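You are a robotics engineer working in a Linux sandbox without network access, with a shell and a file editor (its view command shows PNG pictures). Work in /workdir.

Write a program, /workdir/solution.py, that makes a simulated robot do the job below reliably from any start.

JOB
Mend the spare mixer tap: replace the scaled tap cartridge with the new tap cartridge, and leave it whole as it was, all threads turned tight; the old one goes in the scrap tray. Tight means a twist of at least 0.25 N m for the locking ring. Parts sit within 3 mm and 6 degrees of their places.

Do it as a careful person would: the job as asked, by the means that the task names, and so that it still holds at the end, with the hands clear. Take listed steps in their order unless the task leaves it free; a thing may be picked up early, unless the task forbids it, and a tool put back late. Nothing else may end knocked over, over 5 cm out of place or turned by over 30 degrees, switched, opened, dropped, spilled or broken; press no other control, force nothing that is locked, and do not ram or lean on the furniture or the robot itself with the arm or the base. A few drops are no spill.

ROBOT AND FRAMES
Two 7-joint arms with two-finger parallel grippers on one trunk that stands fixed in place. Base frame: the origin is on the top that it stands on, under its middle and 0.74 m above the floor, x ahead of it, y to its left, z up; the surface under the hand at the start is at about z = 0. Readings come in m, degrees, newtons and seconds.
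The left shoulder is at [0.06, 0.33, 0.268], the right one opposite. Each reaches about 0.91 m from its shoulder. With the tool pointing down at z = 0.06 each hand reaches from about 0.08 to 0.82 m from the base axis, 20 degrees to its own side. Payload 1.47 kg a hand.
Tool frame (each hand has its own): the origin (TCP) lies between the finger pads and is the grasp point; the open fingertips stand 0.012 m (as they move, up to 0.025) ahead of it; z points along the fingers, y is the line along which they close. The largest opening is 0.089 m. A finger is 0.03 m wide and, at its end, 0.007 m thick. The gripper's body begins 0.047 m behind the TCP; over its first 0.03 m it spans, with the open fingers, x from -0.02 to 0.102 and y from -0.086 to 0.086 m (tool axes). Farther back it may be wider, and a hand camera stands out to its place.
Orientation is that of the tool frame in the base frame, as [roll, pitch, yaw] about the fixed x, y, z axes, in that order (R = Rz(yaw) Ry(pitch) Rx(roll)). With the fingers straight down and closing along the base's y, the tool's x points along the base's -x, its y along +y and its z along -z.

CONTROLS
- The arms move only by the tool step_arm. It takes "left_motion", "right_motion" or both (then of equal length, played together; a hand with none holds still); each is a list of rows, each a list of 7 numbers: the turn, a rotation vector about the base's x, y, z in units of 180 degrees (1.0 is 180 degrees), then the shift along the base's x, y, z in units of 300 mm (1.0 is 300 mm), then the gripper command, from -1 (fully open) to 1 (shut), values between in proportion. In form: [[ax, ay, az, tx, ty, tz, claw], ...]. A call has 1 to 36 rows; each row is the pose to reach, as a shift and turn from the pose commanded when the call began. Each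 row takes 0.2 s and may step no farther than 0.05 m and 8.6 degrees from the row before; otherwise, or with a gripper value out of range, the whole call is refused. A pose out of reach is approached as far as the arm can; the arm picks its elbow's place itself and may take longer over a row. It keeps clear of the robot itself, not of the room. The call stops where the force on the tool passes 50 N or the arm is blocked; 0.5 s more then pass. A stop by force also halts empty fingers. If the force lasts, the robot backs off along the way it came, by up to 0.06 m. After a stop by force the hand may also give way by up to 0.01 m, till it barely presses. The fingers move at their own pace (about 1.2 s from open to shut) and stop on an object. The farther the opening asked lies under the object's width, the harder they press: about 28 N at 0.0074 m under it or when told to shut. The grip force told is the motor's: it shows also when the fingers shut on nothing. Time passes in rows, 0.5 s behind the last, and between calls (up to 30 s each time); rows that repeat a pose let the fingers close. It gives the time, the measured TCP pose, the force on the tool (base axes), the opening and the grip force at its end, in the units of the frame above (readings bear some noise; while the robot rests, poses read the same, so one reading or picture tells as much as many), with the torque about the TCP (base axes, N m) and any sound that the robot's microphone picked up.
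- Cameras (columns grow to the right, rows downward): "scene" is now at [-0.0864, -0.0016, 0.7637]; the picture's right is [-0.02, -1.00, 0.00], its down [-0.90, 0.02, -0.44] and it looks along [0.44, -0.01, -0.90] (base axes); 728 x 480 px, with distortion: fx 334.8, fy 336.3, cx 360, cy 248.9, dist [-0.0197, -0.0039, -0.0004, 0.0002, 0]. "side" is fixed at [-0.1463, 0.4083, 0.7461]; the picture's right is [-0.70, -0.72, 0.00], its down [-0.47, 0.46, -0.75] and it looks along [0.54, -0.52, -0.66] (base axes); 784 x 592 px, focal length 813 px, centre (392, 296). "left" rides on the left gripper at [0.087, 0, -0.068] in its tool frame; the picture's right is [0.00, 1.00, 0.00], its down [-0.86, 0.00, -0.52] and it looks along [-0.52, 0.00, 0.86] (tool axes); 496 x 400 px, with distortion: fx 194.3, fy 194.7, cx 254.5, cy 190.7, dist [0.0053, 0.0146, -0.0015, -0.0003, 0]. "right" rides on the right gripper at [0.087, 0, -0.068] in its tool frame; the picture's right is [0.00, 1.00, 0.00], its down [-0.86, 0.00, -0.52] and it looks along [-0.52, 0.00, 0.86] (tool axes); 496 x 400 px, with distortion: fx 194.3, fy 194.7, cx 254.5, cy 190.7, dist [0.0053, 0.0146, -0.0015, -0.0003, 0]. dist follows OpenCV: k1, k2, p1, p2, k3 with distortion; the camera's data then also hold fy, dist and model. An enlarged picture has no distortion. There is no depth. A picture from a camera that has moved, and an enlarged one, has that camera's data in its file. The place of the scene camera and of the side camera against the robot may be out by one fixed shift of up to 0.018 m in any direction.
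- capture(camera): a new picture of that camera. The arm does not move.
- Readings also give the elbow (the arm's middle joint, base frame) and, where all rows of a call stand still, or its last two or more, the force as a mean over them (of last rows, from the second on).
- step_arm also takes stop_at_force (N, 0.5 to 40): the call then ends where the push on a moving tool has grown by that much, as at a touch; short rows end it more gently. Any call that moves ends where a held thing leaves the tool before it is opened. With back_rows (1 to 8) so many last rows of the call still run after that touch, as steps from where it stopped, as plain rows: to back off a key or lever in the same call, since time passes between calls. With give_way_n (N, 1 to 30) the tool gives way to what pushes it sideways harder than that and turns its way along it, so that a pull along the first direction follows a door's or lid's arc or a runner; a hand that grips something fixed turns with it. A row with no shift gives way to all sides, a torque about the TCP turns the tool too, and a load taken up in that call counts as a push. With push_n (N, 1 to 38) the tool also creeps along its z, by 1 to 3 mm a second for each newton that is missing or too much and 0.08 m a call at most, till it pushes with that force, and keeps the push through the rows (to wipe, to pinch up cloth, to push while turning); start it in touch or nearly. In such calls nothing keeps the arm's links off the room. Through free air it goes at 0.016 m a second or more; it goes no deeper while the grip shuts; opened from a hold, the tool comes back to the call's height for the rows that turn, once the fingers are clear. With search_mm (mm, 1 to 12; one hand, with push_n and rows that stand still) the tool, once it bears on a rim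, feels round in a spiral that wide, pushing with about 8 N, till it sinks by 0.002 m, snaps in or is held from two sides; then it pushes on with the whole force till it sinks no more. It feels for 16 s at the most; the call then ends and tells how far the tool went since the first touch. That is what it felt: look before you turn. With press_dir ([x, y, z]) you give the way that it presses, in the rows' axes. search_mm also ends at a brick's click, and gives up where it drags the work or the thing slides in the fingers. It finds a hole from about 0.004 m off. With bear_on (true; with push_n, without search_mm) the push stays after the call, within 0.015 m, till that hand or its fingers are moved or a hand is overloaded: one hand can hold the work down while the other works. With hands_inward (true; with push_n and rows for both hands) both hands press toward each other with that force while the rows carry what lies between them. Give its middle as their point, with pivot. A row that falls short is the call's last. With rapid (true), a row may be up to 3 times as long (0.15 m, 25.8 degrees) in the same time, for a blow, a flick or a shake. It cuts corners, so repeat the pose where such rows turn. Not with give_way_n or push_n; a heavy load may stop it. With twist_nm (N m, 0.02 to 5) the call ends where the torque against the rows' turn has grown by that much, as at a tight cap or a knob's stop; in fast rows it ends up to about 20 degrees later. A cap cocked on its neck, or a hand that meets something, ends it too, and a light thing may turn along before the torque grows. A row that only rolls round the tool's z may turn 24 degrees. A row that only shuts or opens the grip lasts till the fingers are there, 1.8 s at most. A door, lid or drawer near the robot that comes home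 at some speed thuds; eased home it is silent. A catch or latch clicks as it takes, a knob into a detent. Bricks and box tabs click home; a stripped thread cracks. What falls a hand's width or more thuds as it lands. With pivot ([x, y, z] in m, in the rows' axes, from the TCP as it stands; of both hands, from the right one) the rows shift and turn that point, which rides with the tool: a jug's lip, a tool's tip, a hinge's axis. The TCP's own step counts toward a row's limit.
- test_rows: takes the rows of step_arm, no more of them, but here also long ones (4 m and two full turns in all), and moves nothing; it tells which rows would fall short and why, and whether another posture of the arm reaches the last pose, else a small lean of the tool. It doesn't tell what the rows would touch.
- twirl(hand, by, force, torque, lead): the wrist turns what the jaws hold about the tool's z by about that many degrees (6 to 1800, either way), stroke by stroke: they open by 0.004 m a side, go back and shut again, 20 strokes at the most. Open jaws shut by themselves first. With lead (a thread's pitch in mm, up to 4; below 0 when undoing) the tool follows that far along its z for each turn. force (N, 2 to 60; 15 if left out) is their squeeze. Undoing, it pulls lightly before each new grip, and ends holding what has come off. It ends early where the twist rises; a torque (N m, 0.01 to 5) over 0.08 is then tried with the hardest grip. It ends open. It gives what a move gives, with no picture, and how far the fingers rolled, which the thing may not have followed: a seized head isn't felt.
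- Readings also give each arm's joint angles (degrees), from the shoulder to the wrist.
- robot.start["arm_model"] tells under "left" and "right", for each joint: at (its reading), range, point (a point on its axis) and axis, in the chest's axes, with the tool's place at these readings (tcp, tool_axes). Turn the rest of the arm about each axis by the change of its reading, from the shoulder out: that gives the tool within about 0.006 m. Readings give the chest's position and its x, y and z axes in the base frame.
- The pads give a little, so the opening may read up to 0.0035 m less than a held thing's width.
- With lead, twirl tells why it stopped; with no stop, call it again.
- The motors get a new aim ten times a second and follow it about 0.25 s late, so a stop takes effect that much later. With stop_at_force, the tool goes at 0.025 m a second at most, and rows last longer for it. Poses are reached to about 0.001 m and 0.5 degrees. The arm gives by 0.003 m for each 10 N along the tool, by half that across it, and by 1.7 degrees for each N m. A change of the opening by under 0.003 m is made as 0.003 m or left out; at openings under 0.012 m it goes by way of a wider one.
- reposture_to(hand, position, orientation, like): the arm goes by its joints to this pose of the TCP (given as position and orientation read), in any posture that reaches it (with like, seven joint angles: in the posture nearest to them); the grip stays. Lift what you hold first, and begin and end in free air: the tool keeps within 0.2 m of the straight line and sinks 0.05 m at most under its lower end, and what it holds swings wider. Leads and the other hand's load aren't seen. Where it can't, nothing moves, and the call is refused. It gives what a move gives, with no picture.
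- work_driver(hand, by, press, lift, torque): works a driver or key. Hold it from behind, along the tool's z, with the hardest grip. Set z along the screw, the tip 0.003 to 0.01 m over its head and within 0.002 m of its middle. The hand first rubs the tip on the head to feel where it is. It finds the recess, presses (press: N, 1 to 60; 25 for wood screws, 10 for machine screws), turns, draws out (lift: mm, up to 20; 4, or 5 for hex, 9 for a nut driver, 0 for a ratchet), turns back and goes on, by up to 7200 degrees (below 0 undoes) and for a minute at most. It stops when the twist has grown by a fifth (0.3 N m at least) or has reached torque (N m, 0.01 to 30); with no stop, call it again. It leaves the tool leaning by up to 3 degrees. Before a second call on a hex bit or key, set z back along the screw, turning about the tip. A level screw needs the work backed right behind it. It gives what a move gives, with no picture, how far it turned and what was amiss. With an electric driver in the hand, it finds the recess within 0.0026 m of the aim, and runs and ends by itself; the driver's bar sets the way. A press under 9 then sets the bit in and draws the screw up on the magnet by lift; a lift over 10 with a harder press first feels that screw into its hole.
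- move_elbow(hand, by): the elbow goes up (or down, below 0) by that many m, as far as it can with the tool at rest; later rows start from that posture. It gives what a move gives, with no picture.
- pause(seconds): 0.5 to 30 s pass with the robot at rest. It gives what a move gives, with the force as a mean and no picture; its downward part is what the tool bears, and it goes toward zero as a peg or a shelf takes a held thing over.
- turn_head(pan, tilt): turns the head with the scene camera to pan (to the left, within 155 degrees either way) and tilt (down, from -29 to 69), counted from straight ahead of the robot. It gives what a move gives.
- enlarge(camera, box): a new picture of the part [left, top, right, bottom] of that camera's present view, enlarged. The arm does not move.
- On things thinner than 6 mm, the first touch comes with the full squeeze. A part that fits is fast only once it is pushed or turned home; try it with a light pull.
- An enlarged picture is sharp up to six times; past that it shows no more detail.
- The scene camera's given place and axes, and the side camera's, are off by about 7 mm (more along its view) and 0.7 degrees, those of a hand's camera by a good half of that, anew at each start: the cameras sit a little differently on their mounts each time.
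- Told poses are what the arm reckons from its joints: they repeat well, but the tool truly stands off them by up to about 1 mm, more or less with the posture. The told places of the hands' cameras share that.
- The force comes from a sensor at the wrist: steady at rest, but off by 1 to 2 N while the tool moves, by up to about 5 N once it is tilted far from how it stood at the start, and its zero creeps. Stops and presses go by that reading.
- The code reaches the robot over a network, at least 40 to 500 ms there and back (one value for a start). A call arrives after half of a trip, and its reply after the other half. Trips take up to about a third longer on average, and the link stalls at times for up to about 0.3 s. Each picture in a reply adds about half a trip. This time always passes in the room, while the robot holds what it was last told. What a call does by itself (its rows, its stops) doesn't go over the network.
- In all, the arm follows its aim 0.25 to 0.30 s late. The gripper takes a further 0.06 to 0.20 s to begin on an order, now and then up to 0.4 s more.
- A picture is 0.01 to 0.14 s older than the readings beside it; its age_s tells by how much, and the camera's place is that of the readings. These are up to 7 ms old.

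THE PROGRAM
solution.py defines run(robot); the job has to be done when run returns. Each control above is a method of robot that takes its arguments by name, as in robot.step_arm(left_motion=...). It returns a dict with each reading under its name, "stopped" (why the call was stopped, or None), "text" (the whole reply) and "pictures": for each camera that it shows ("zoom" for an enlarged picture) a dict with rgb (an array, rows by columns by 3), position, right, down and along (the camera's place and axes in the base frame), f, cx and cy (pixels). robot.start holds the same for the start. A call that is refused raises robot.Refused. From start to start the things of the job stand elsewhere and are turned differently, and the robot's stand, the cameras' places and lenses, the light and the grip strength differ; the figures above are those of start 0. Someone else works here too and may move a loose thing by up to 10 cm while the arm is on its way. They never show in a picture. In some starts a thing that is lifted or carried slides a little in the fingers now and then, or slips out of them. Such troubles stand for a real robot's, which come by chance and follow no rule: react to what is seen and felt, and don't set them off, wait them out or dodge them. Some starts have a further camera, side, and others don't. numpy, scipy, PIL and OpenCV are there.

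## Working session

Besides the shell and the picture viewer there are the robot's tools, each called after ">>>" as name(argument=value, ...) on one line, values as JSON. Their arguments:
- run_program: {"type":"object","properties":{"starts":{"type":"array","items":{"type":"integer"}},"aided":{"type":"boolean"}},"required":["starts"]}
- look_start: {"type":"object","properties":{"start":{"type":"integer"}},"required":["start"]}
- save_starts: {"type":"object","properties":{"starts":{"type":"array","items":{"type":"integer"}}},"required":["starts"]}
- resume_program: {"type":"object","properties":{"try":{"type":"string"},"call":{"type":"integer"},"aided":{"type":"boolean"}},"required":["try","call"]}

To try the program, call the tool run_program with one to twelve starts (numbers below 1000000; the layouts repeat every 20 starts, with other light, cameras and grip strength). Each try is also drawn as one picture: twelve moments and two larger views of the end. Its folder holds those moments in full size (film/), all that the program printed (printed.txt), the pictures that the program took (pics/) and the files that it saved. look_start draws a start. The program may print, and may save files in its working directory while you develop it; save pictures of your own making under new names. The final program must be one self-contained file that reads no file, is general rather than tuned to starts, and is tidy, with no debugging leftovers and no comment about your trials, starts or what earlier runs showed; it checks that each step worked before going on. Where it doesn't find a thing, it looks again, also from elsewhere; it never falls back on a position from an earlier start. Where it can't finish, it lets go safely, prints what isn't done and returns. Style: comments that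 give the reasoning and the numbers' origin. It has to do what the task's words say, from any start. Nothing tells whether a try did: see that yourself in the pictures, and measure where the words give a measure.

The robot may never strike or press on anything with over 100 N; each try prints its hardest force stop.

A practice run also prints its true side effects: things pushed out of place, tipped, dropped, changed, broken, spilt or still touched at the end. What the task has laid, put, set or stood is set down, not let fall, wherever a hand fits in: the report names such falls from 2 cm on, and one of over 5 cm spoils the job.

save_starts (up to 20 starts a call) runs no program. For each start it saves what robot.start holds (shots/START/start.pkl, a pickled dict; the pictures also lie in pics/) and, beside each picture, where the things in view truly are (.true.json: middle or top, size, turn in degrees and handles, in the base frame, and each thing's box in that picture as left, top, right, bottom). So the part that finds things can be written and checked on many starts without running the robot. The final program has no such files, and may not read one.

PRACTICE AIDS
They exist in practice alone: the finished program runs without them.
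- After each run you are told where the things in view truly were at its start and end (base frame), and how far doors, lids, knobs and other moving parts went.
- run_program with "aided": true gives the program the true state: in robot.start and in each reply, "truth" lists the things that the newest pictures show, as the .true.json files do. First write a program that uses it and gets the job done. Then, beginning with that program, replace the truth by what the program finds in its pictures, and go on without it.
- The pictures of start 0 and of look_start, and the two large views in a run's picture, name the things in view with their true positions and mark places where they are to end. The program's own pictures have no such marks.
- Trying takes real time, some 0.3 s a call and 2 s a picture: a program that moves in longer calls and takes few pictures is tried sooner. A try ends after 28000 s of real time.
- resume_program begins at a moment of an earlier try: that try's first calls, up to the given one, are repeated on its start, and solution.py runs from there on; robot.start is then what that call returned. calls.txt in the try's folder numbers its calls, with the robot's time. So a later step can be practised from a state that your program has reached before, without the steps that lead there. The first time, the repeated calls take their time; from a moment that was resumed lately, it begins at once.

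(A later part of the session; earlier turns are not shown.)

View /workdir/pics/sheet0.png

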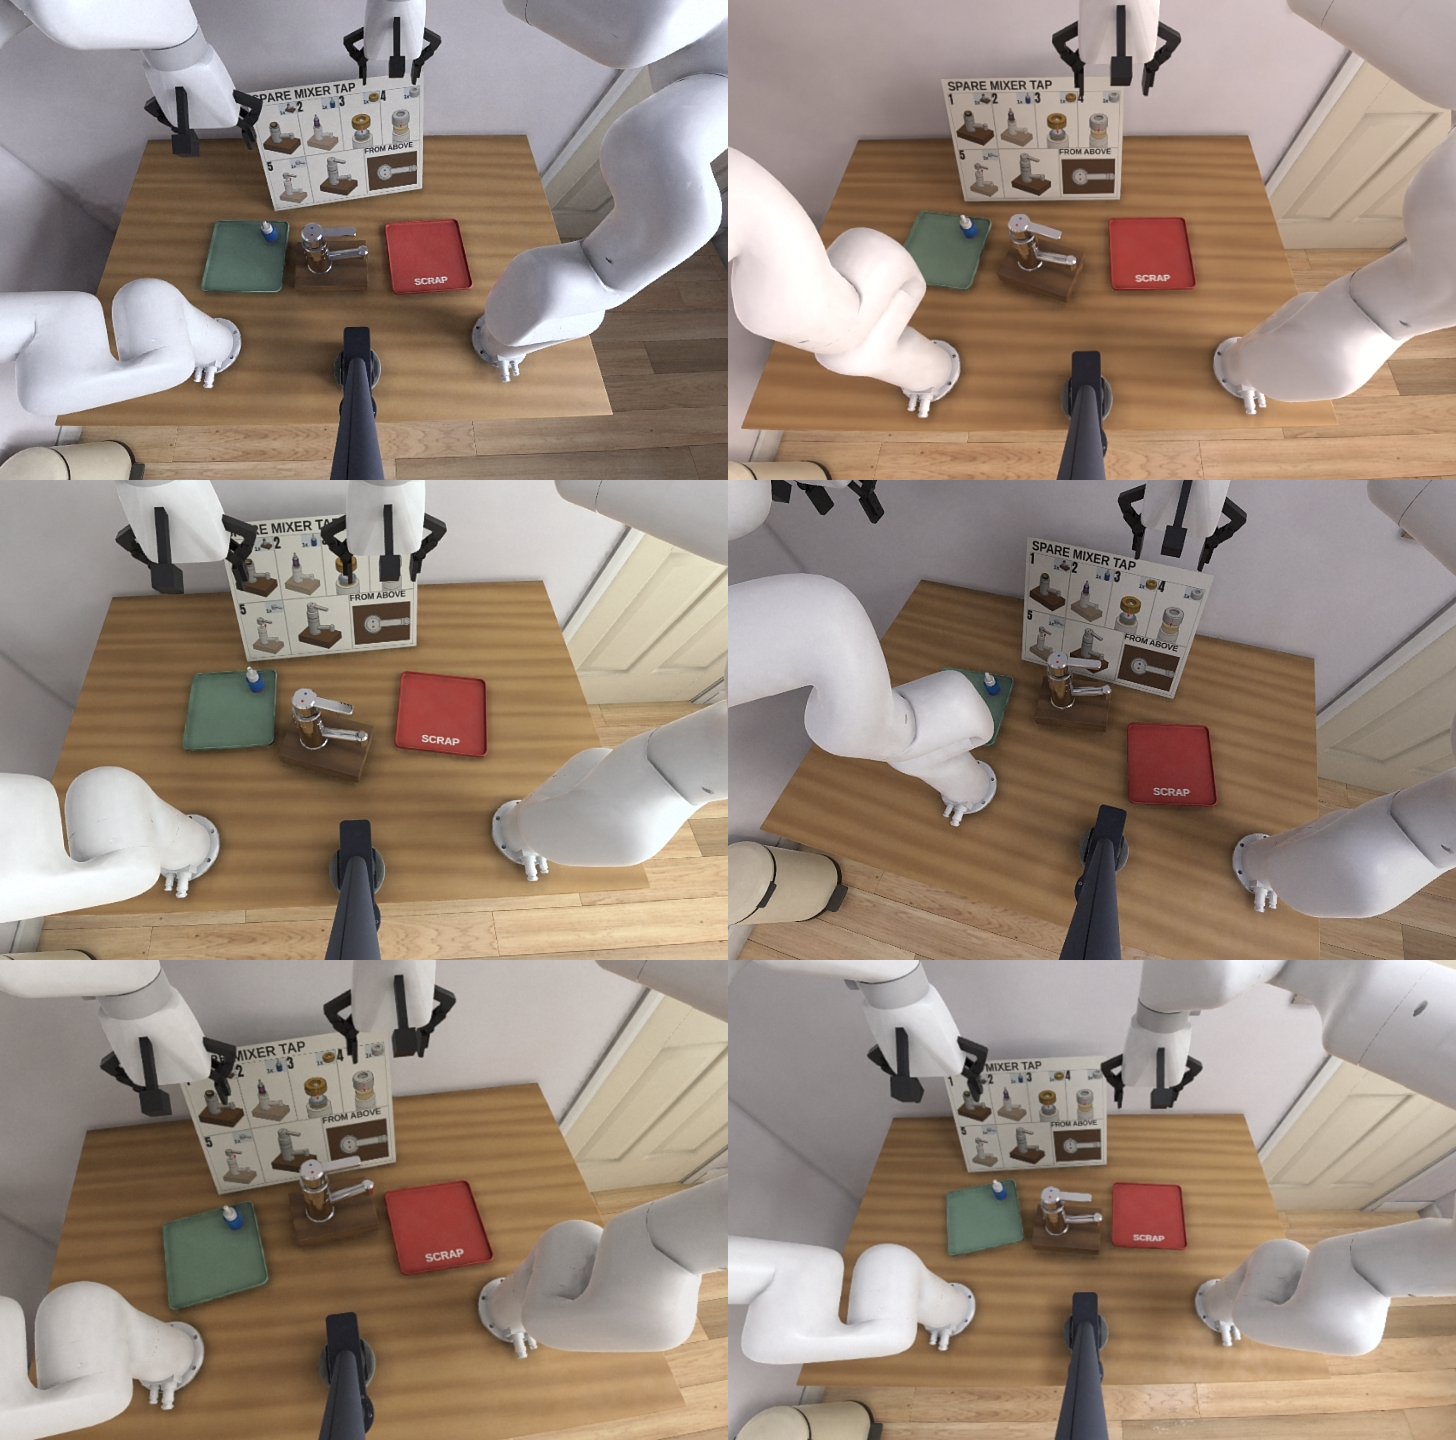

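View /workdir/pics/sheet1.png

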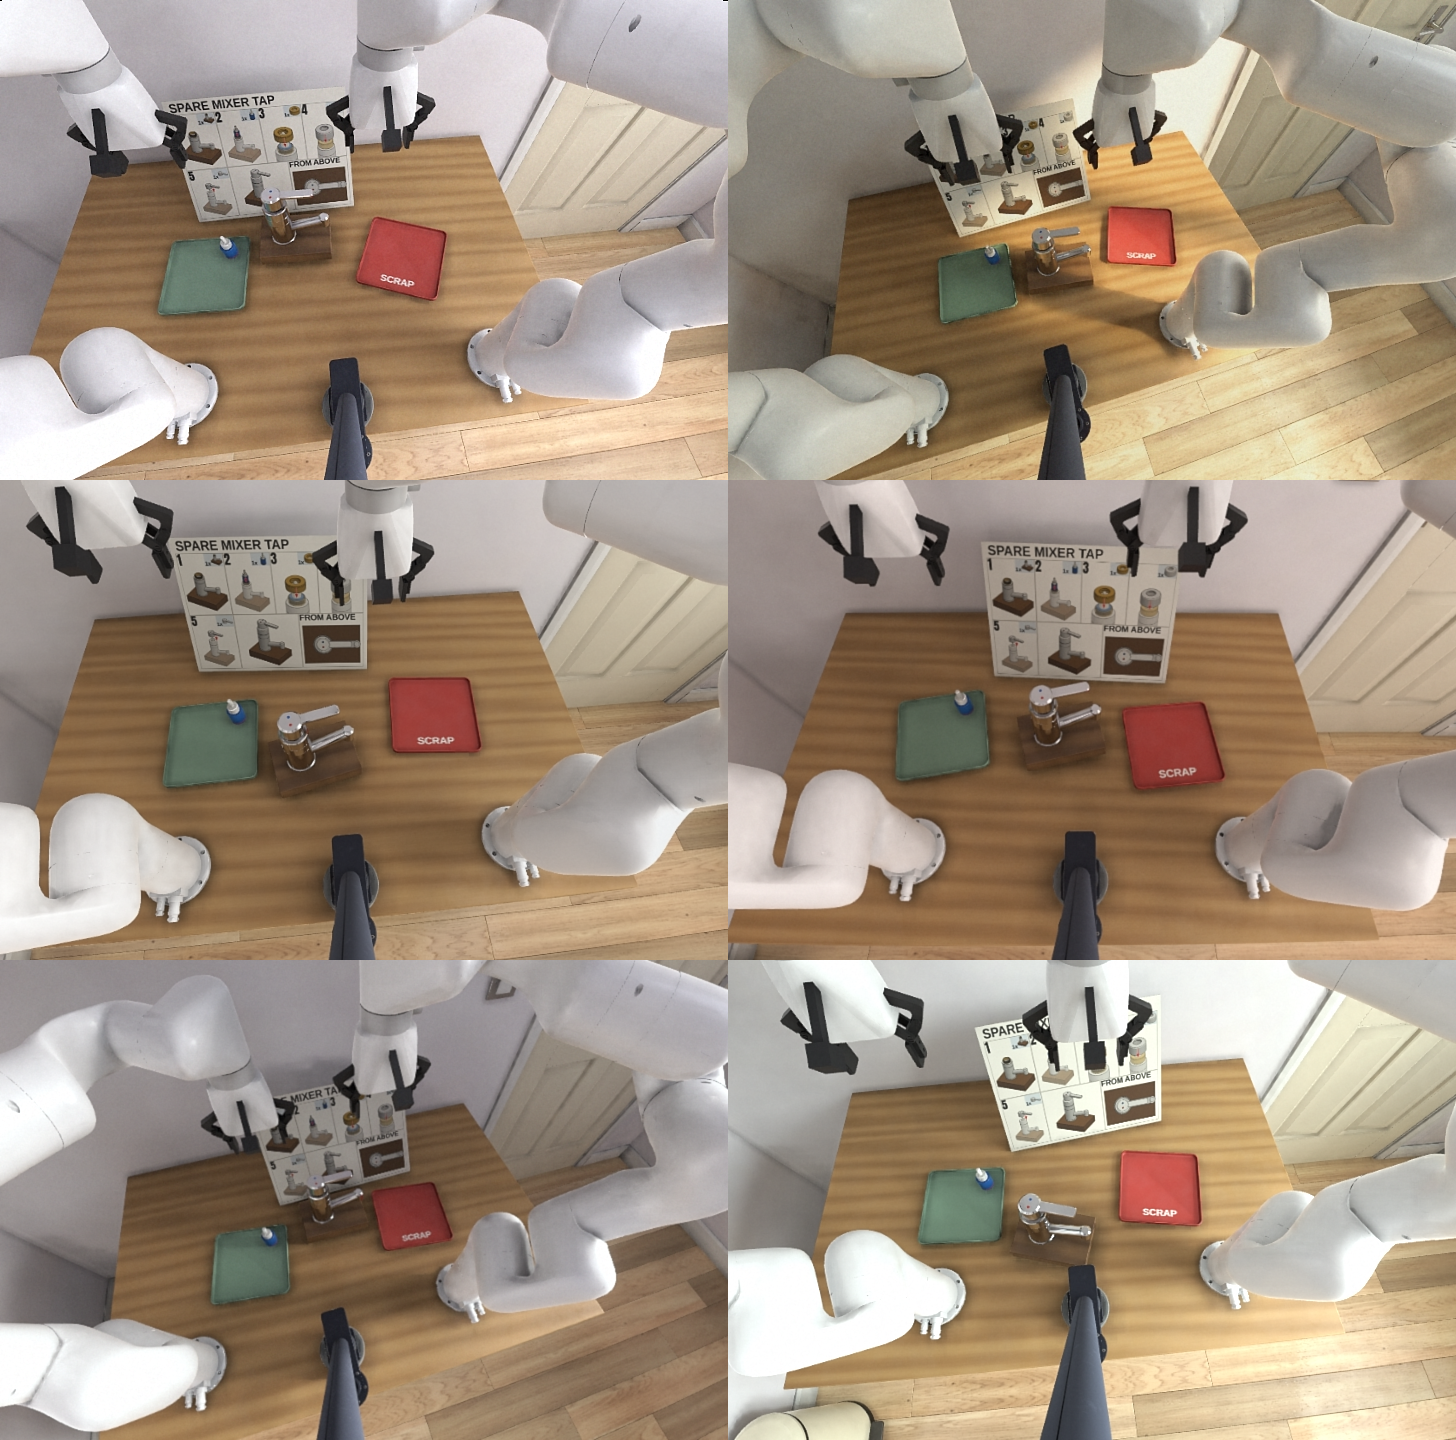

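View /workdir/pics/sheet2.png

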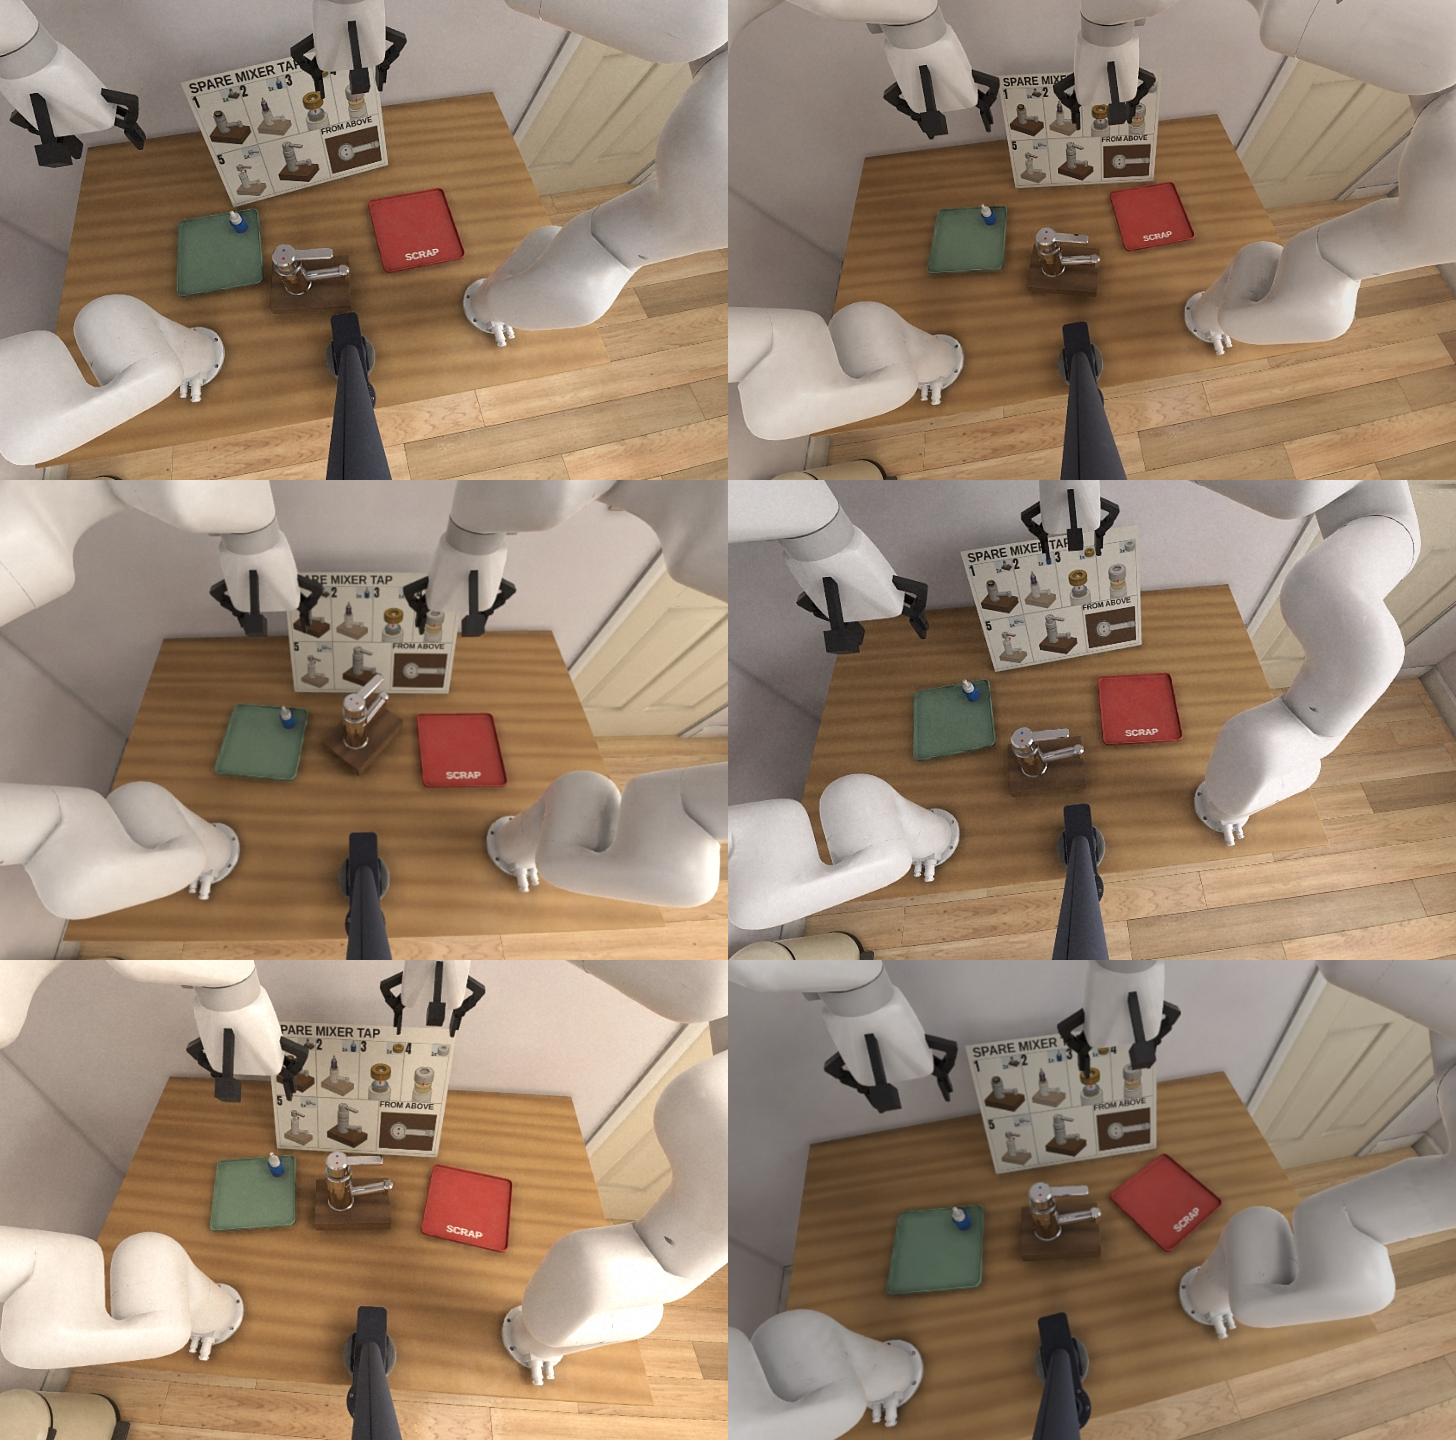

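```bash
cd /workdir; cat > solution.py <<'EOF'
import numpy as np
def run(robot):
    r=robot.enlarge(camera='scene', box=[935-728,70,1130-728,210])
    print(r['text']); print({k:(v if k!='rgb' else v.shape) for k,v in r['pictures']['zoom'].items()})
    robot.enlarge(camera='scene', box=[210,85,305,150])
    robot.enlarge(camera='scene', box=[305,85,400,150])
    robot.enlarge(camera='scene', box=[220,140,315,205])
    robot.enlarge(camera='scene', box=[305,140,400,205])
    robot.enlarge(camera='scene', box=[260,205,360,305])
    robot.enlarge(camera='scene', box=[210,200,270,260])
    robot.capture(camera='side')
    print(robot.start.get('truth'))
    print([m for m in dir(robot) if not m.startswith('_')])
EOF
```

```text
(no output)
```

>>> run_program(starts=[1], aided=true)

```text
start 1: the program ran to its end; ended at 3 s after 8 calls; force stops 0; side effects: none; picture: runs/002_start1/film.png
truly, at the start (base frame, m): spare mixer tap middle [0.292, 0.102, 0.074], turned -110.0 degrees; new tap cartridge middle [0.399, 0.294, 0.042], turned -99.0 degrees; dome cover middle [0.303, 0.13, 0.148], turned -110.0 degrees; tap handle middle [0.291, 0.098, 0.182], turned -110.0 degrees; scrap tray top [0.337, -0.158, 0.004], turned -90.0 degrees; leaflet middle [0.596, 0.117, 0.133], turned -90.0 degrees
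truly, at the end (base frame, m): spare mixer tap middle [0.292, 0.102, 0.074], turned -110.0 degrees; new tap cartridge middle [0.399, 0.294, 0.042], turned -99.0 degrees; dome cover middle [0.303, 0.13, 0.148], turned -110.0 degrees; tap handle middle [0.291, 0.098, 0.182], turned -110.0 degrees; scrap tray top [0.337, -0.158, 0.004], turned -90.0 degrees; leaflet middle [0.596, 0.117, 0.133], turned -90.0 degrees
3.40 times; it has an f, cx and cy of its own
{'position': array([-8.190e-02,  2.000e-04,  7.674e-01]), 'right': array([ 0.0026, -1.    ,  0.    ]), 'down': array([-0.8754, -0.0023, -0.4834]), 'along': array([ 0.4834,  0.0013, -0.8754]), 'f': 1216.7, 'cx': 554.7, 'cy': 610.6, 'age_s': 0.02, 'rgb': (479, 728, 3)}
[{'name': 'spare mixer tap', 'centre': [0.292, 0.102, 0.074], 'size': [0.18, 0.12, 0.148], 'yaw': -110.0, 'tilt': 0, 'foot_top_z': [0.0, 0.148]}, {'name': 'new tap cartridge', 'centre': [0.399, 0.294, 0.042], 'size': [0.035, 0.035, 0.076], 'yaw': -99.0, 'tilt': 0, 'foot_top_z': [0.004, 0.08]}, {'name': 'dome cover', 'centre': [0.303, 0.13, 0.148], 'size': [0.055, 0.055, 0.028], 'yaw': -110.0, 'tilt': 0, 'foot_top_z': [0.134, 0.162]}, {'name': 'tap handle', 'centre': [0.291, 0.098, 0.182], 'size': [0.111, 0.044, 0.031], 'yaw': -110.0, 'tilt': 0, 'foot_top_z': [0.166, 0.197]}, {'name': 'scrap tray', 'top': [0.337, -0.158, 0.004], 'size': [0.194, 0.194], 'yaw': -90.0}, {'name': 'leaflet', 'centre': [0.596, 0.117, 0.133], 'size': [0.42, 0.193, 0.265], 'yaw': -90.0, 'tilt': 0, 'foot_top_z': [0.0, 0.265]}]
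['Refused', 'start']
```

```bash
cd /workdir; ls runs/002_start1 runs/002_start1/pics; cat runs/002_start1/calls.txt; cat runs/002_start1/printed.txt | head -20; python3 -c "
import cv2,numpy as np,glob
fs=sorted(glob.glob('runs/002_start1/pics/*zoom.png'));print(fs)
ims=[cv2.imread(f) for f in fs]; print([i.shape for i in ims])
def pad(im,h=480,w=728):
    o=np.zeros((h,w,3),np.uint8); o[:im.shape[0],:im.shape[1]]=im[:h,:w]; return o
ims=[pad(i) for i in ims]
cv2.imwrite('pics/a.png',np.vstack([np.hstack(ims[1:3]),np.hstack(ims[3:5]),np.hstack(ims[5:7])]))
"
```

```text
runs/002_start1:
calls.txt
film
film.png
pics
printed.txt
solution.py

runs/002_start1/pics:
000_left.json
000_left.png
000_right.json
000_right.png
000_scene.json
000_scene.png
000_side.json
000_side.png
001_zoom.json
001_zoom.png
002_zoom.json
002_zoom.png
003_zoom.json
003_zoom.png
004_zoom.json
004_zoom.png
005_zoom.json
005_zoom.png
006_zoom.json
006_zoom.png
007_zoom.json
007_zoom.png
008_side.json
008_side.png
1 0.1 s enlarge
2 0.5 s enlarge
3 0.9 s enlarge
4 1.2 s enlarge
5 1.6 s enlarge
6 1.9 s enlarge
7 2.3 s enlarge
8 2.6 s capture
3.40 times; it has an f, cx and cy of its own
{'position': array([-8.190e-02,  2.000e-04,  7.674e-01]), 'right': array([ 0.0026, -1.    ,  0.    ]), 'down': array([-0.8754, -0.0023, -0.4834]), 'along': array([ 0.4834,  0.0013, -0.8754]), 'f': 1216.7, 'cx': 554.7, 'cy': 610.6, 'age_s': 0.02, 'rgb': (479, 728, 3)}
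[{'name': 'spare mixer tap', 'centre': [0.292, 0.102, 0.074], 'size': [0.18, 0.12, 0.148], 'yaw': -110.0, 'tilt': 0, 'foot_top_z': [0.0, 0.148]}, {'name': 'new tap cartridge', 'centre': [0.399, 0.294, 0.042], 'size': [0.035, 0.035, 0.076], 'yaw': -99.0, 'tilt': 0, 'foot_top_z': [0.004, 0.08]}, {'name': 'dome cover', 'centre': [0.303, 0.13, 0.148], 'size': [0.055, 0.055, 0.028], 'yaw': -110.0, 'tilt': 0, 'foot_top_z': [0.134, 0.162]}, {'name': 'tap handle', 'centre': [0.291, 0.098, 0.182], 'size': [0.111, 0.044, 0.031], 'yaw': -110.0, 'tilt': 0, 'foot_top_z': [0.166, 0.197]}, {'name': 'scrap tray', 'top': [0.337, -0.158, 0.004], 'size': [0.194, 0.194], 'yaw': -90.0}, {'name': 'leaflet', 'centre': [0.596, 0.117, 0.133], 'size': [0.42, 0.193, 0.265], 'yaw': -90.0, 'tilt': 0, 'foot_top_z': [0.0, 0.265]}]
['Refused', 'start']
['runs/002_start1/pics/001_zoom.png', 'runs/002_start1/pics/002_zoom.png', 'runs/002_start1/pics/003_zoom.png', 'runs/002_start1/pics/004_zoom.png', 'runs/002_start1/pics/005_zoom.png', 'runs/002_start1/pics/006_zoom.png', 'runs/002_start1/pics/007_zoom.png']
[(479, 728, 3), (479, 728, 3), (479, 728, 3), (479, 728, 3), (479, 728, 3), (479, 728, 3), (479, 728, 3)]
```

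View /workdir/pics/a.png

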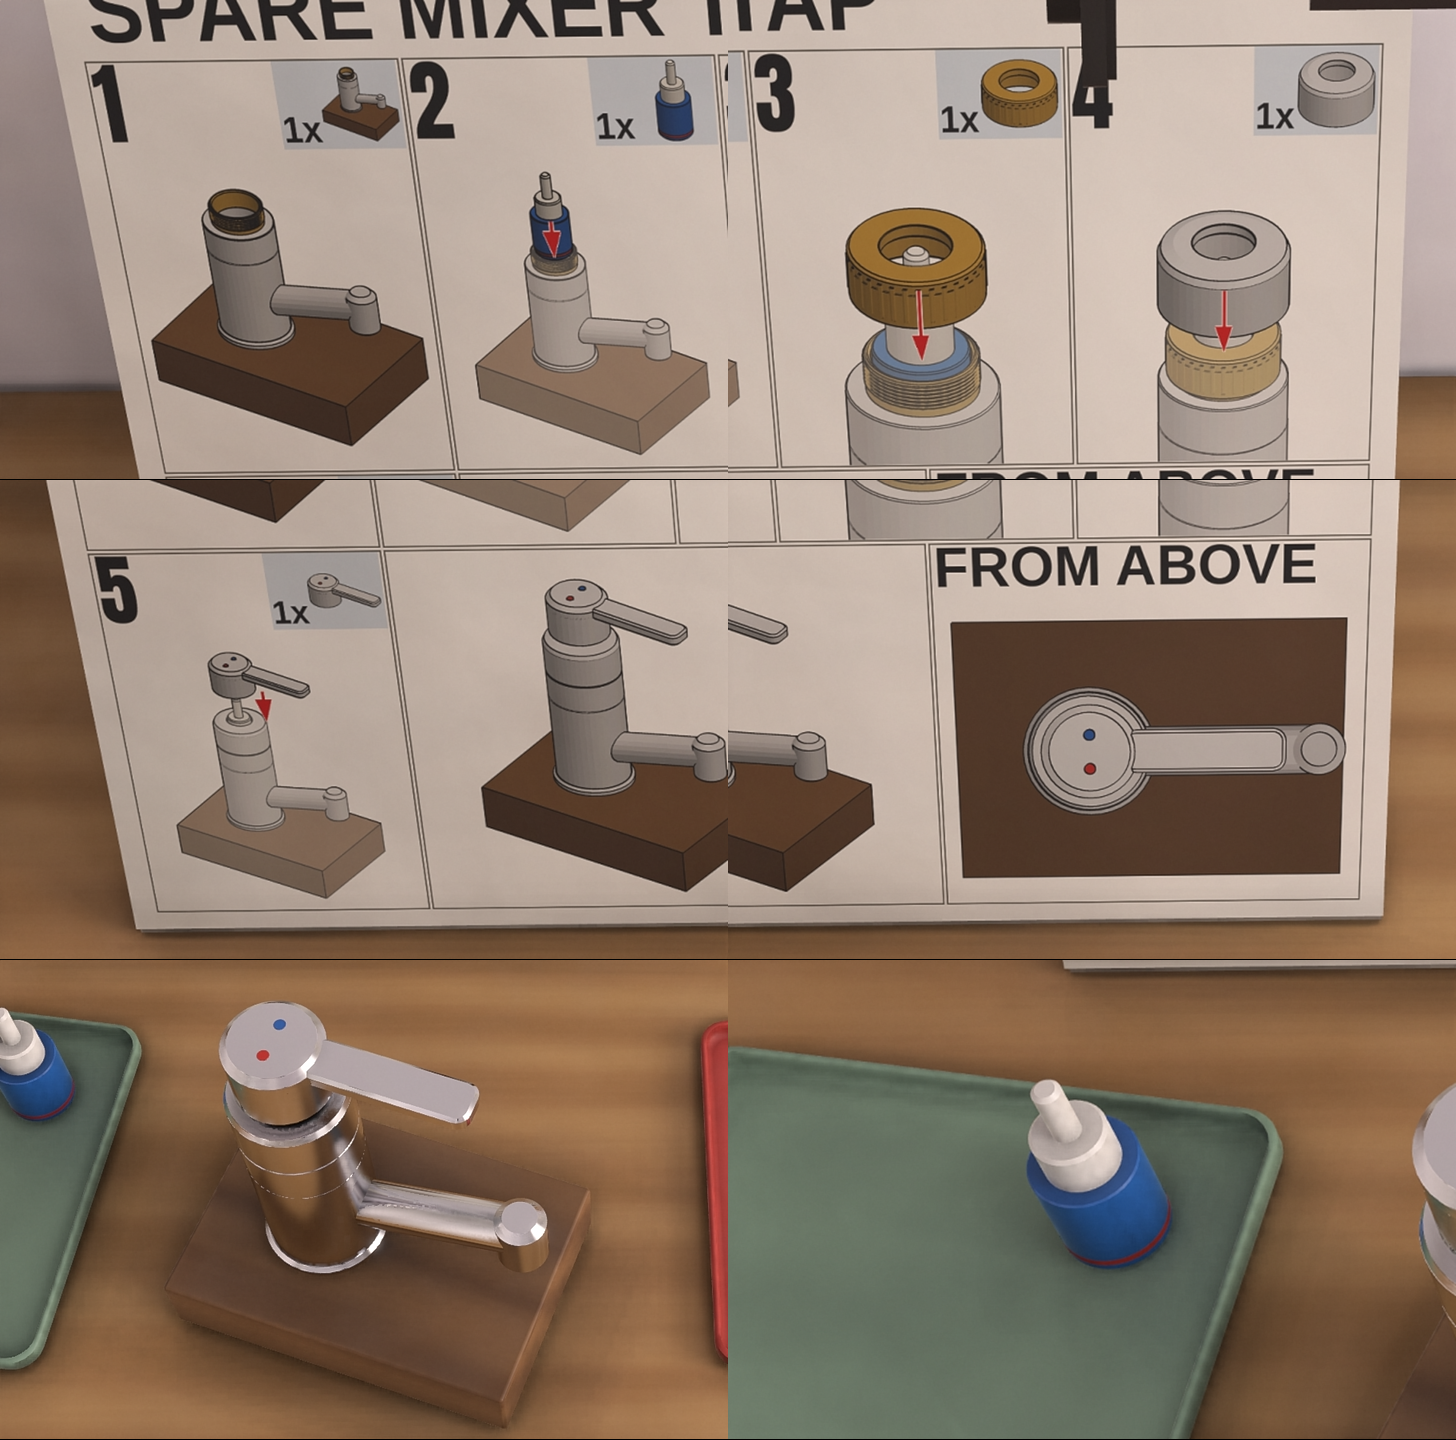

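```bash
cd /workdir; mkdir -p dev; cat > dev/lib0.py <<'EOF'
import time, numpy as np
from scipy.spatial.transform import Rotation as Rot
def down(az):
    c,s=np.cos(np.radians(az)),np.sin(np.radians(az))
    return np.array([[c,s,0],[s,-c,0],[0,0,-1.]])
def claw_for(gap): return float(np.clip(1-2*gap/0.089,-1,1))
class Bot:
    def __init__(s,robot):
        s.robot=robot; s.r=robot.start; s.truth={}
        s.claw={h:(claw_for(s.r[h+'_finger_gap']) if s.r[h+'_finger_force']<5 else 1.0) for h in ('left','right')}
        s.note(s.r)
    def note(s,r):
        if 'left_position' in r: s.r=r
        for t in r.get('truth') or []:
            if 'centre' in t: s.truth[t['name']]=t
        return r
    def call(s,name,**k):
        t=time.time()
        r=s.note(getattr(s.robot,name)(**k)); s.dt=time.time()-t
        return r
    def pos(s,h): return np.array(s.r[h+'_position'])
    def R(s,h): return Rot.from_euler('xyz',s.r[h+'_orientation'],degrees=True).as_matrix()
    def show(s,tag,hs=('left',)):
        r=s.r
        for h in hs:
            print(f"{tag} t={r['time_s']} {h[0]} p={r[h+'_position']} o={r[h+'_orientation']} F={r[h+'_contact_force']} T={r[h+'_wrist_torque']} gap={r[h+'_finger_gap']} gf={r[h+'_finger_force']} stop={r['stopped']}")
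        ex=[l for l in r['text'].split('\n') if not l.startswith(('left_','right_','time_s','chest','head'))]
        if ex: print('     ',ex)
    def rows(s,h,d,rv,claw,step=0.04,turn=8,hold=0):
        n=max(1,int(np.ceil(max(np.linalg.norm(d)/step,np.degrees(np.linalg.norm(rv))/turn))))
        rows=[[*map(float,np.array(rv)/np.pi*k/n),*map(float,np.array(d)/0.3*k/n),claw] for k in range(1,n+1)]
        return rows+[rows[-1]]*hold
    def by(s,h,d=(0,0,0),rv=(0,0,0),claw=None,step=0.04,turn=8,hold=0,**k):
        if claw is not None: s.claw[h]=claw
        return s.call('step_arm',**{h+'_motion':s.rows(h,d,rv,s.claw[h],step,turn,hold)},**k)
    def to(s,h,p,R=None,**k):
        rv=np.zeros(3) if R is None else Rot.from_matrix(R@s.R(h).T).as_rotvec()
        return s.by(h,np.array(p)-s.pos(h),rv,**k)
    def T(s,*names):
        for n in names or s.truth:
            t=s.truth.get(n)
            if t: print('     truth',n,t['centre'],t['size'],t['yaw'],t['tilt'],t['foot_top_z'])
EOF
cat dev/lib0.py > solution.py; cat >> solution.py <<'EOF'
def run(robot):
    b=Bot(robot)
    ax=np.array(b.truth['dome cover']['centre']); az=b.truth['spare mixer tap']['yaw']
    b.to('right',[0.3,-0.35,0.36]); b.show('r',('right',)); print(b.dt, list(b.r['pictures']))
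    b.to('left',[ax[0],ax[1],0.30],down(az)); b.show('above'); print(b.r['text']); print(b.dt, list(b.r['pictures']))
    b.to('left',[ax[0],ax[1],0.24],down(az)); b.show('above')
    b.call('enlarge',camera='left',box=[154,80,354,280]); print(b.dt)
    b.to('left',[ax[0],ax[1],0.186],down(az),step=0.02); b.show('at')
    b.by('left',claw=1); b.show('grip')
    b.by('left',claw=1,hold=3); b.show('grip')
    for i in range(10):
        b.by('left',[0,0,0.002],hold=2); b.show('pull'); b.T('spare mixer tap','tap handle')
EOF
```

```text
(no output)
```

>>> run_program(starts=[0], aided=true)

```text
start 0: the program ran to its end; ended at 24 s after 17 calls; force stops 0; side effects: tap handle is still touched; picture: runs/003_start0/film.png
truly, at the start (base frame, m): spare mixer tap middle [0.246, 0.057, 0.074], turned -90.0 degrees; new tap cartridge middle [0.339, 0.224, 0.042], turned -92.0 degrees; dome cover middle [0.246, 0.087, 0.148], turned -90.0 degrees; tap handle middle [0.246, 0.053, 0.182], turned -90.0 degrees; scrap tray top [0.278, -0.184, 0.004], turned -87.0 degrees; leaflet middle [0.548, 0.03, 0.133], turned -81.0 degrees; parts tray middle [0.286, 0.28, 0.006], turned -92.0 degrees; scrap tray middle [0.278, -0.184, 0.006], turned -87.0 degrees
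truly, at the end (base frame, m): spare mixer tap middle [0.246, 0.057, 0.074], turned -89.0 degrees; new tap cartridge middle [0.339, 0.224, 0.042], turned -92.0 degrees; dome cover middle [0.246, 0.087, 0.148], turned -89.0 degrees; tap handle middle [0.246, 0.053, 0.202], turned -90.0 degrees; scrap tray top [0.278, -0.184, 0.004], turned -87.0 degrees; parts tray middle [0.286, 0.28, 0.006], turned -92.0 degrees; leaflet middle [0.548, 0.03, 0.133], turned -81.0 degrees; scrap tray middle [0.278, -0.184, 0.006], turned -87.0 degrees
op']
     truth spare mixer tap [0.246, 0.057, 0.074] [0.18, 0.12, 0.148] -89.0 0 [0.0, 0.148]
     truth tap handle [0.246, 0.053, 0.19] [0.111, 0.044, 0.031] -90.0 0 [0.174, 0.205]
pull t=18.0 l p=[0.2458, 0.0867, 0.1959] o=[-179.9, 0.1, -90.1] F=[0.2, -0.1, -0.7] T=[0.03, 0.04, 0.0] gap=0.0432 gf=27.6 stop=None
      ["left joints allow a turn about the tool's z of: [200.0, -260.0]"]
     truth spare mixer tap [0.246, 0.057, 0.074] [0.18, 0.12, 0.148] -89.0 0 [0.0, 0.148]
     truth tap handle [0.246, 0.053, 0.191] [0.111, 0.044, 0.031] -90.0 0 [0.175, 0.207]
pull t=19.2 l p=[0.2459, 0.0868, 0.1983] o=[-179.9, 0.1, -90.1] F=[0.3, -0.1, -1.0] T=[0.03, 0.05, -0.02] gap=0.0432 gf=27.6 stop=None
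      ["left joints allow a turn about the tool's z of: [200.0, -260.0]"]
     truth spare mixer tap [0.246, 0.057, 0.074] [0.18, 0.12, 0.148] -89.0 0 [0.0, 0.148]
     truth tap handle [0.246, 0.053, 0.194] [0.111, 0.044, 0.031] -90.0 0 [0.178, 0.209]
pull t=20.5 l p=[0.2458, 0.087, 0.2] o=[-179.9, 0.1, -90.1] F=[0.0, 0.1, -1.1] T=[0.01, 0.0, -0.01] gap=0.0432 gf=28.1 stop=None
      ["left joints allow a turn about the tool's z of: [200.0, -260.0]"]
     truth spare mixer tap [0.246, 0.057, 0.074] [0.18, 0.12, 0.148] -89.0 0 [0.0, 0.148]
     truth tap handle [0.246, 0.053, 0.195] [0.111, 0.044, 0.031] -90.0 0 [0.18, 0.211]
pull t=21.7 l p=[0.246, 0.0868, 0.2026] o=[-179.9, 0.1, -90.1] F=[0.4, 0.3, -1.6] T=[-0.03, 0.06, -0.01] gap=0.0432 gf=27.5 stop=None
      ["left joints allow a turn about the tool's z of: [200.0, -260.0]"]
     truth spare mixer tap [0.246, 0.057, 0.074] [0.18, 0.12, 0.148] -89.0 0 [0.0, 0.148]
     truth tap handle [0.246, 0.053, 0.198] [0.111, 0.044, 0.031] -90.0 0 [0.182, 0.214]
pull t=23.0 l p=[0.246, 0.0867, 0.2039] o=[-179.9, 0.1, -90.1] F=[0.1, 0.3, -1.3] T=[-0.02, 0.02, -0.01] gap=0.0432 gf=27.1 stop=None
      ["left joints allow a turn about the tool's z of: [200.0, -260.0]"]
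     truth spare mixer tap [0.246, 0.057, 0.074] [0.18, 0.12, 0.148] -89.0 0 [0.0, 0.148]
     truth tap handle [0.246, 0.053, 0.199] [0.111, 0.044, 0.031] -90.0 0 [0.183, 0.215]
pull t=24.2 l p=[0.2459, 0.0868, 0.2062] o=[-179.9, 0.1, -90.1] F=[0.0, 0.0, -1.4] T=[0.01, -0.01, -0.01] gap=0.0432 gf=27.5 stop=None
      ["left joints allow a turn about the tool's z of: [210.0, -260.0]"]
     truth spare mixer tap [0.246, 0.057, 0.074] [0.18, 0.12, 0.148] -89.0 0 [0.0, 0.148]
     truth tap handle [0.246, 0.053, 0.202] [0.111, 0.044, 0.031] -90.0 0 [0.186, 0.217]
```

```bash
cd /workdir; head -60 runs/003_start0/printed.txt | cut -c1-200 | grep -v "joints allow"; ls runs/003_start0/pics | head -30
```

```text
r t=2.6 r p=[0.2994, -0.3499, 0.3597] o=[-179.8, -0.1, -179.9] F=[0.1, 0.2, -0.1] T=[-0.02, 0.01, 0.0] gap=0.0888 gf=0.1 stop=None
1.6755123138427734 []
above t=5.6 l p=[0.2463, 0.0866, 0.3] o=[179.8, 0.0, -89.9] F=[-0.4, 0.5, -0.2] T=[-0.06, -0.04, -0.01] gap=0.0888 gf=0.1 stop=None
time_s: 5.6
left_position: [0.2463, 0.0866, 0.3]
left_orientation: [179.8, 0.0, -89.9]
left_contact_force: [-0.4, 0.5, -0.2]
left_wrist_torque: [-0.06, -0.04, -0.01]
left_finger_gap: 0.0888
left_finger_force: 0.1
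left_joint angles: [46.2, -34.1, 4.8, 135.6, 2.9, 78.6, -40.4]
left_elbow: [-0.0268, 0.414, 0.54]
right_position: [0.2996, -0.3498, 0.3598]
right_orientation: [-179.7, -0.2, -179.9]
right_contact_force: [0.0, 0.2, -0.1]
right_wrist_torque: [-0.03, 0.0, 0.01]
right_finger_gap: 0.0888
right_finger_force: 0.0
right_joint angles: [21.2, -47.9, -14.5, 132.0, -11.0, 95.1, -169.7]
right_elbow: [-0.106, -0.408, 0.502]
chest position: [0.0001, 0.0, 0.2681]
chest axes: [[1.0, 0.0, 0.0], [0.0, 1.0, 0.0], [0.0, 0.0, 1.0]]
head pan, tilt: [-1.2, 63.9]
1.796583652496338 []
above t=6.7 l p=[0.246, 0.0875, 0.2397] o=[-179.9, 0.1, -90.1] F=[-0.2, -0.1, -0.4] T=[0.02, -0.02, -0.01] gap=0.0888 gf=0.0 stop=None
0.38295412063598633
at t=8.1 l p=[0.2465, 0.0869, 0.1863] o=[-179.9, 0.1, -90.1] F=[-0.5, -0.1, 0.1] T=[0.02, -0.07, 0.0] gap=0.0888 gf=0.1 stop=None
grip t=10.3 l p=[0.246, 0.0869, 0.1864] o=[-179.9, 0.1, -90.1] F=[-0.3, -0.1, 0.3] T=[0.01, -0.02, 0.0] gap=0.0432 gf=27.0 stop=None
grip t=11.8 l p=[0.246, 0.0869, 0.1864] o=[-179.9, 0.1, -90.1] F=[-0.2, -0.2, 0.3] T=[0.02, -0.02, -0.01] gap=0.0432 gf=26.8 stop=None
pull t=13.0 l p=[0.246, 0.0869, 0.1864] o=[-179.9, 0.1, -90.1] F=[1.3, -1.7, -5.1] T=[-0.03, -0.01, 0.0] gap=0.0432 gf=27.5 stop=None
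     truth spare mixer tap [0.246, 0.057, 0.074] [0.18, 0.12, 0.148] -90.0 0 [0.0, 0.148]
     truth tap handle [0.246, 0.053, 0.182] [0.111, 0.044, 0.031] -90.0 0 [0.166, 0.197]
pull t=14.2 l p=[0.246, 0.0869, 0.1864] o=[-179.9, 0.2, -90.1] F=[2.7, -3.6, -10.1] T=[0.0, -0.05, 0.0] gap=0.0432 gf=27.6 stop=None
     truth spare mixer tap [0.246, 0.057, 0.074] [0.18, 0.12, 0.148] -90.0 0 [0.0, 0.148]
     truth tap handle [0.246, 0.053, 0.182] [0.111, 0.044, 0.031] -90.0 0 [0.166, 0.197]
pull t=15.5 l p=[0.2454, 0.087, 0.1862] o=[-179.9, 0.2, -90.0] F=[3.4, -4.7, -13.6] T=[-0.04, -0.14, 0.07] gap=0.0432 gf=26.9 stop=None
     truth spare mixer tap [0.246, 0.057, 0.074] [0.18, 0.12, 0.148] -89.0 0 [0.0, 0.148]
     truth tap handle [0.246, 0.054, 0.182] [0.111, 0.044, 0.031] -89.0 0 [0.166, 0.197]
pull t=16.7 l p=[0.2459, 0.0867, 0.1944] o=[-179.9, 0.1, -90.1] F=[0.3, -0.4, -1.3] T=[0.08, 0.05, 0.0] gap=0.0432 gf=27.2 stop=None
     truth spare mixer tap [0.246, 0.057, 0.074] [0.18, 0.12, 0.148] -89.0 0 [0.0, 0.148]
     truth tap handle [0.246, 0.053, 0.19] [0.111, 0.044, 0.031] -90.0 0 [0.174, 0.205]
pull t=18.0 l p=[0.2458, 0.0867, 0.1959] o=[-179.9, 0.1, -90.1] F=[0.2, -0.1, -0.7] T=[0.03, 0.04, 0.0] gap=0.0432 gf=27.6 stop=None
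     truth spare mixer tap [0.246, 0.057, 0.074] [0.18, 0.12, 0.148] -89.0 0 [0.0, 0.148]
     truth tap handle [0.246, 0.053, 0.191] [0.111, 0.044, 0.031] -90.0 0 [0.175, 0.207]
pull t=19.2 l p=[0.2459, 0.0868, 0.1983] o=[-179.9, 0.1, -90.1] F=[0.3, -0.1, -1.0] T=[0.03, 0.05, -0.02] gap=0.0432 gf=27.6 stop=None
     truth spare mixer tap [0.246, 0.057, 0.074] [0.18, 0.12, 0.148] -89.0 0 [0.0, 0.148]
     truth tap handle [0.246, 0.053, 0.194] [0.111, 0.044, 0.031] -90.0 0 [0.178, 0.209]
000_left.json
000_left.png
000_right.json
000_right.png
000_scene.json
000_scene.png
000_side.json
000_side.png
005_zoom.json
005_zoom.png
```

View /workdir/runs/003_start0/film.png

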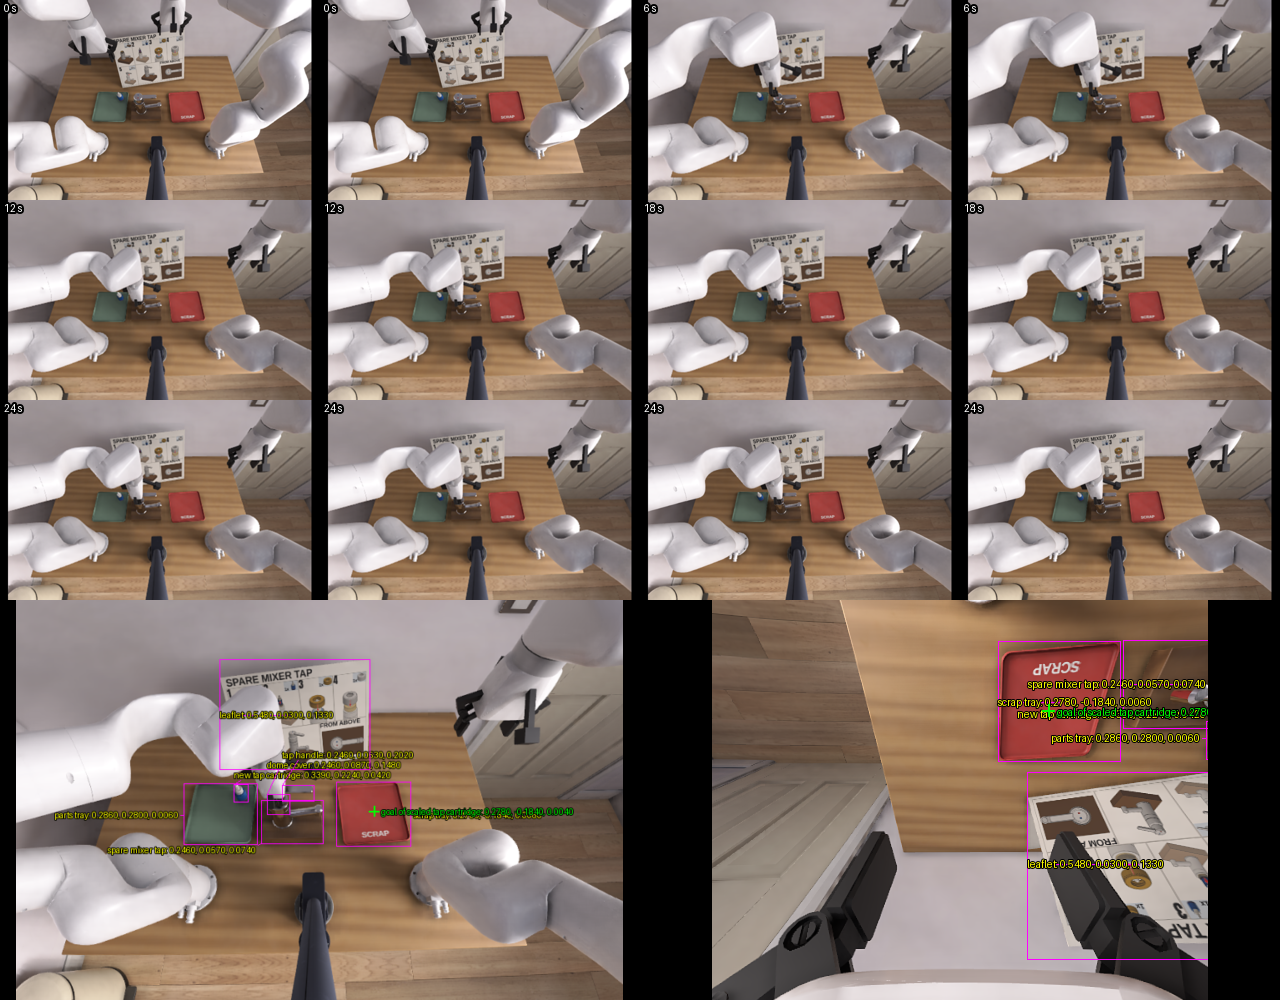

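```bash
cd /workdir; sed -i "s/('left_','right_','time_s','chest','head')/('left_','right_','time_s','chest','head','left joints','right joints')/" dev/lib0.py
cat >> dev/lib0.py <<'EOF'
    def zoom(s,cam,p,size):
        c=s.r['pictures'].get(cam) if cam!='x' else None
        if cam in('left','right'):
            R=s.R(cam); o=s.pos(cam)+R@np.array([0.087,0,-0.068]); ri=R@np.array([0,1,0]); dn=R@np.array([-0.855,0,-0.5185]); al=R@np.array([-0.5185,0,0.855])
            c=s.cams[cam]
        else:
            c=s.cams[cam]; o,ri,dn,al=c['position'],c['right'],c['down'],c['along']
        d=np.array(p)-o; u=c['cx']+c['f']*d@ri/(d@al); v=c['cy']+c['f']*d@dn/(d@al); h=c['f']*size/2/(d@al)
        return s.call('enlarge',camera=cam,box=[int(u-h),int(v-h),int(u+h),int(v+h)])
EOF
cat dev/lib0.py > solution.py; cat >> solution.py <<'EOF'
def run(robot):
    b=Bot(robot); b.cams=robot.start['pictures']
    ax=np.array(b.truth['dome cover']['centre']); az=b.truth['spare mixer tap']['yaw']
    tr=b.truth['parts tray']; c=np.array(tr['centre']); 
    A=lambda z:[ax[0],ax[1],z]
    b.to('right',[0.3,-0.35,0.36])
    b.to('left',A(0.30),down(az))
    b.to('left',A(0.186),down(az),step=0.02)
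    b.by('left',claw=1)
    b.by('left',[0,0,0.012],step=0.002); b.by('left',[0,0,0.08]); b.show('handle up')
    b.zoom('side',A(0.2),0.2); b.zoom('left',A(0.17),0.12)
    b.to('left',[c[0]-0.06,c[1]+0.04,0.28]); b.to('left',[c[0]-0.06,c[1]+0.04,0.04])
    b.by('left',[0,0,-0.03],stop_at_force=3,step=0.002); b.show('handle down'); b.T('tap handle')
    b.by('left',claw=claw_for(0.06)); b.by('left',[0,0,0.22]); b.T('tap handle')
    b.to('left',A(0.26),claw=-1); b.to('left',A(0.15),step=0.02); b.by('left',claw=1); b.show('dome grip')
    for i in range(5):
        b.by('left',[0,0,0.002],hold=2); b.show('pull'); b.T('spare mixer tap','dome cover')
    b.by('left',[0,0,0.08]); b.show('dome up'); b.T()
    b.zoom('side',A(0.17),0.15); b.zoom('left',A(0.15),0.12)
    b.to('left',[c[0]+0.05,c[1]+0.055,0.25]); b.to('left',[c[0]+0.05,c[1]+0.055,0.04])
    b.by('left',[0,0,-0.03],stop_at_force=3,step=0.002); b.show('dome down'); b.T('dome cover')
    b.by('left',claw=claw_for(0.07)); b.by('left',[0,0,0.22]); b.T()
    b.zoom('side',A(0.15),0.1); b.zoom('scene',A(0.15),0.1)
    b.to('left',A(0.22),claw=-1);  b.zoom('left',A(0.15),0.1); b.T()
EOF
```

```text
(no output)
```

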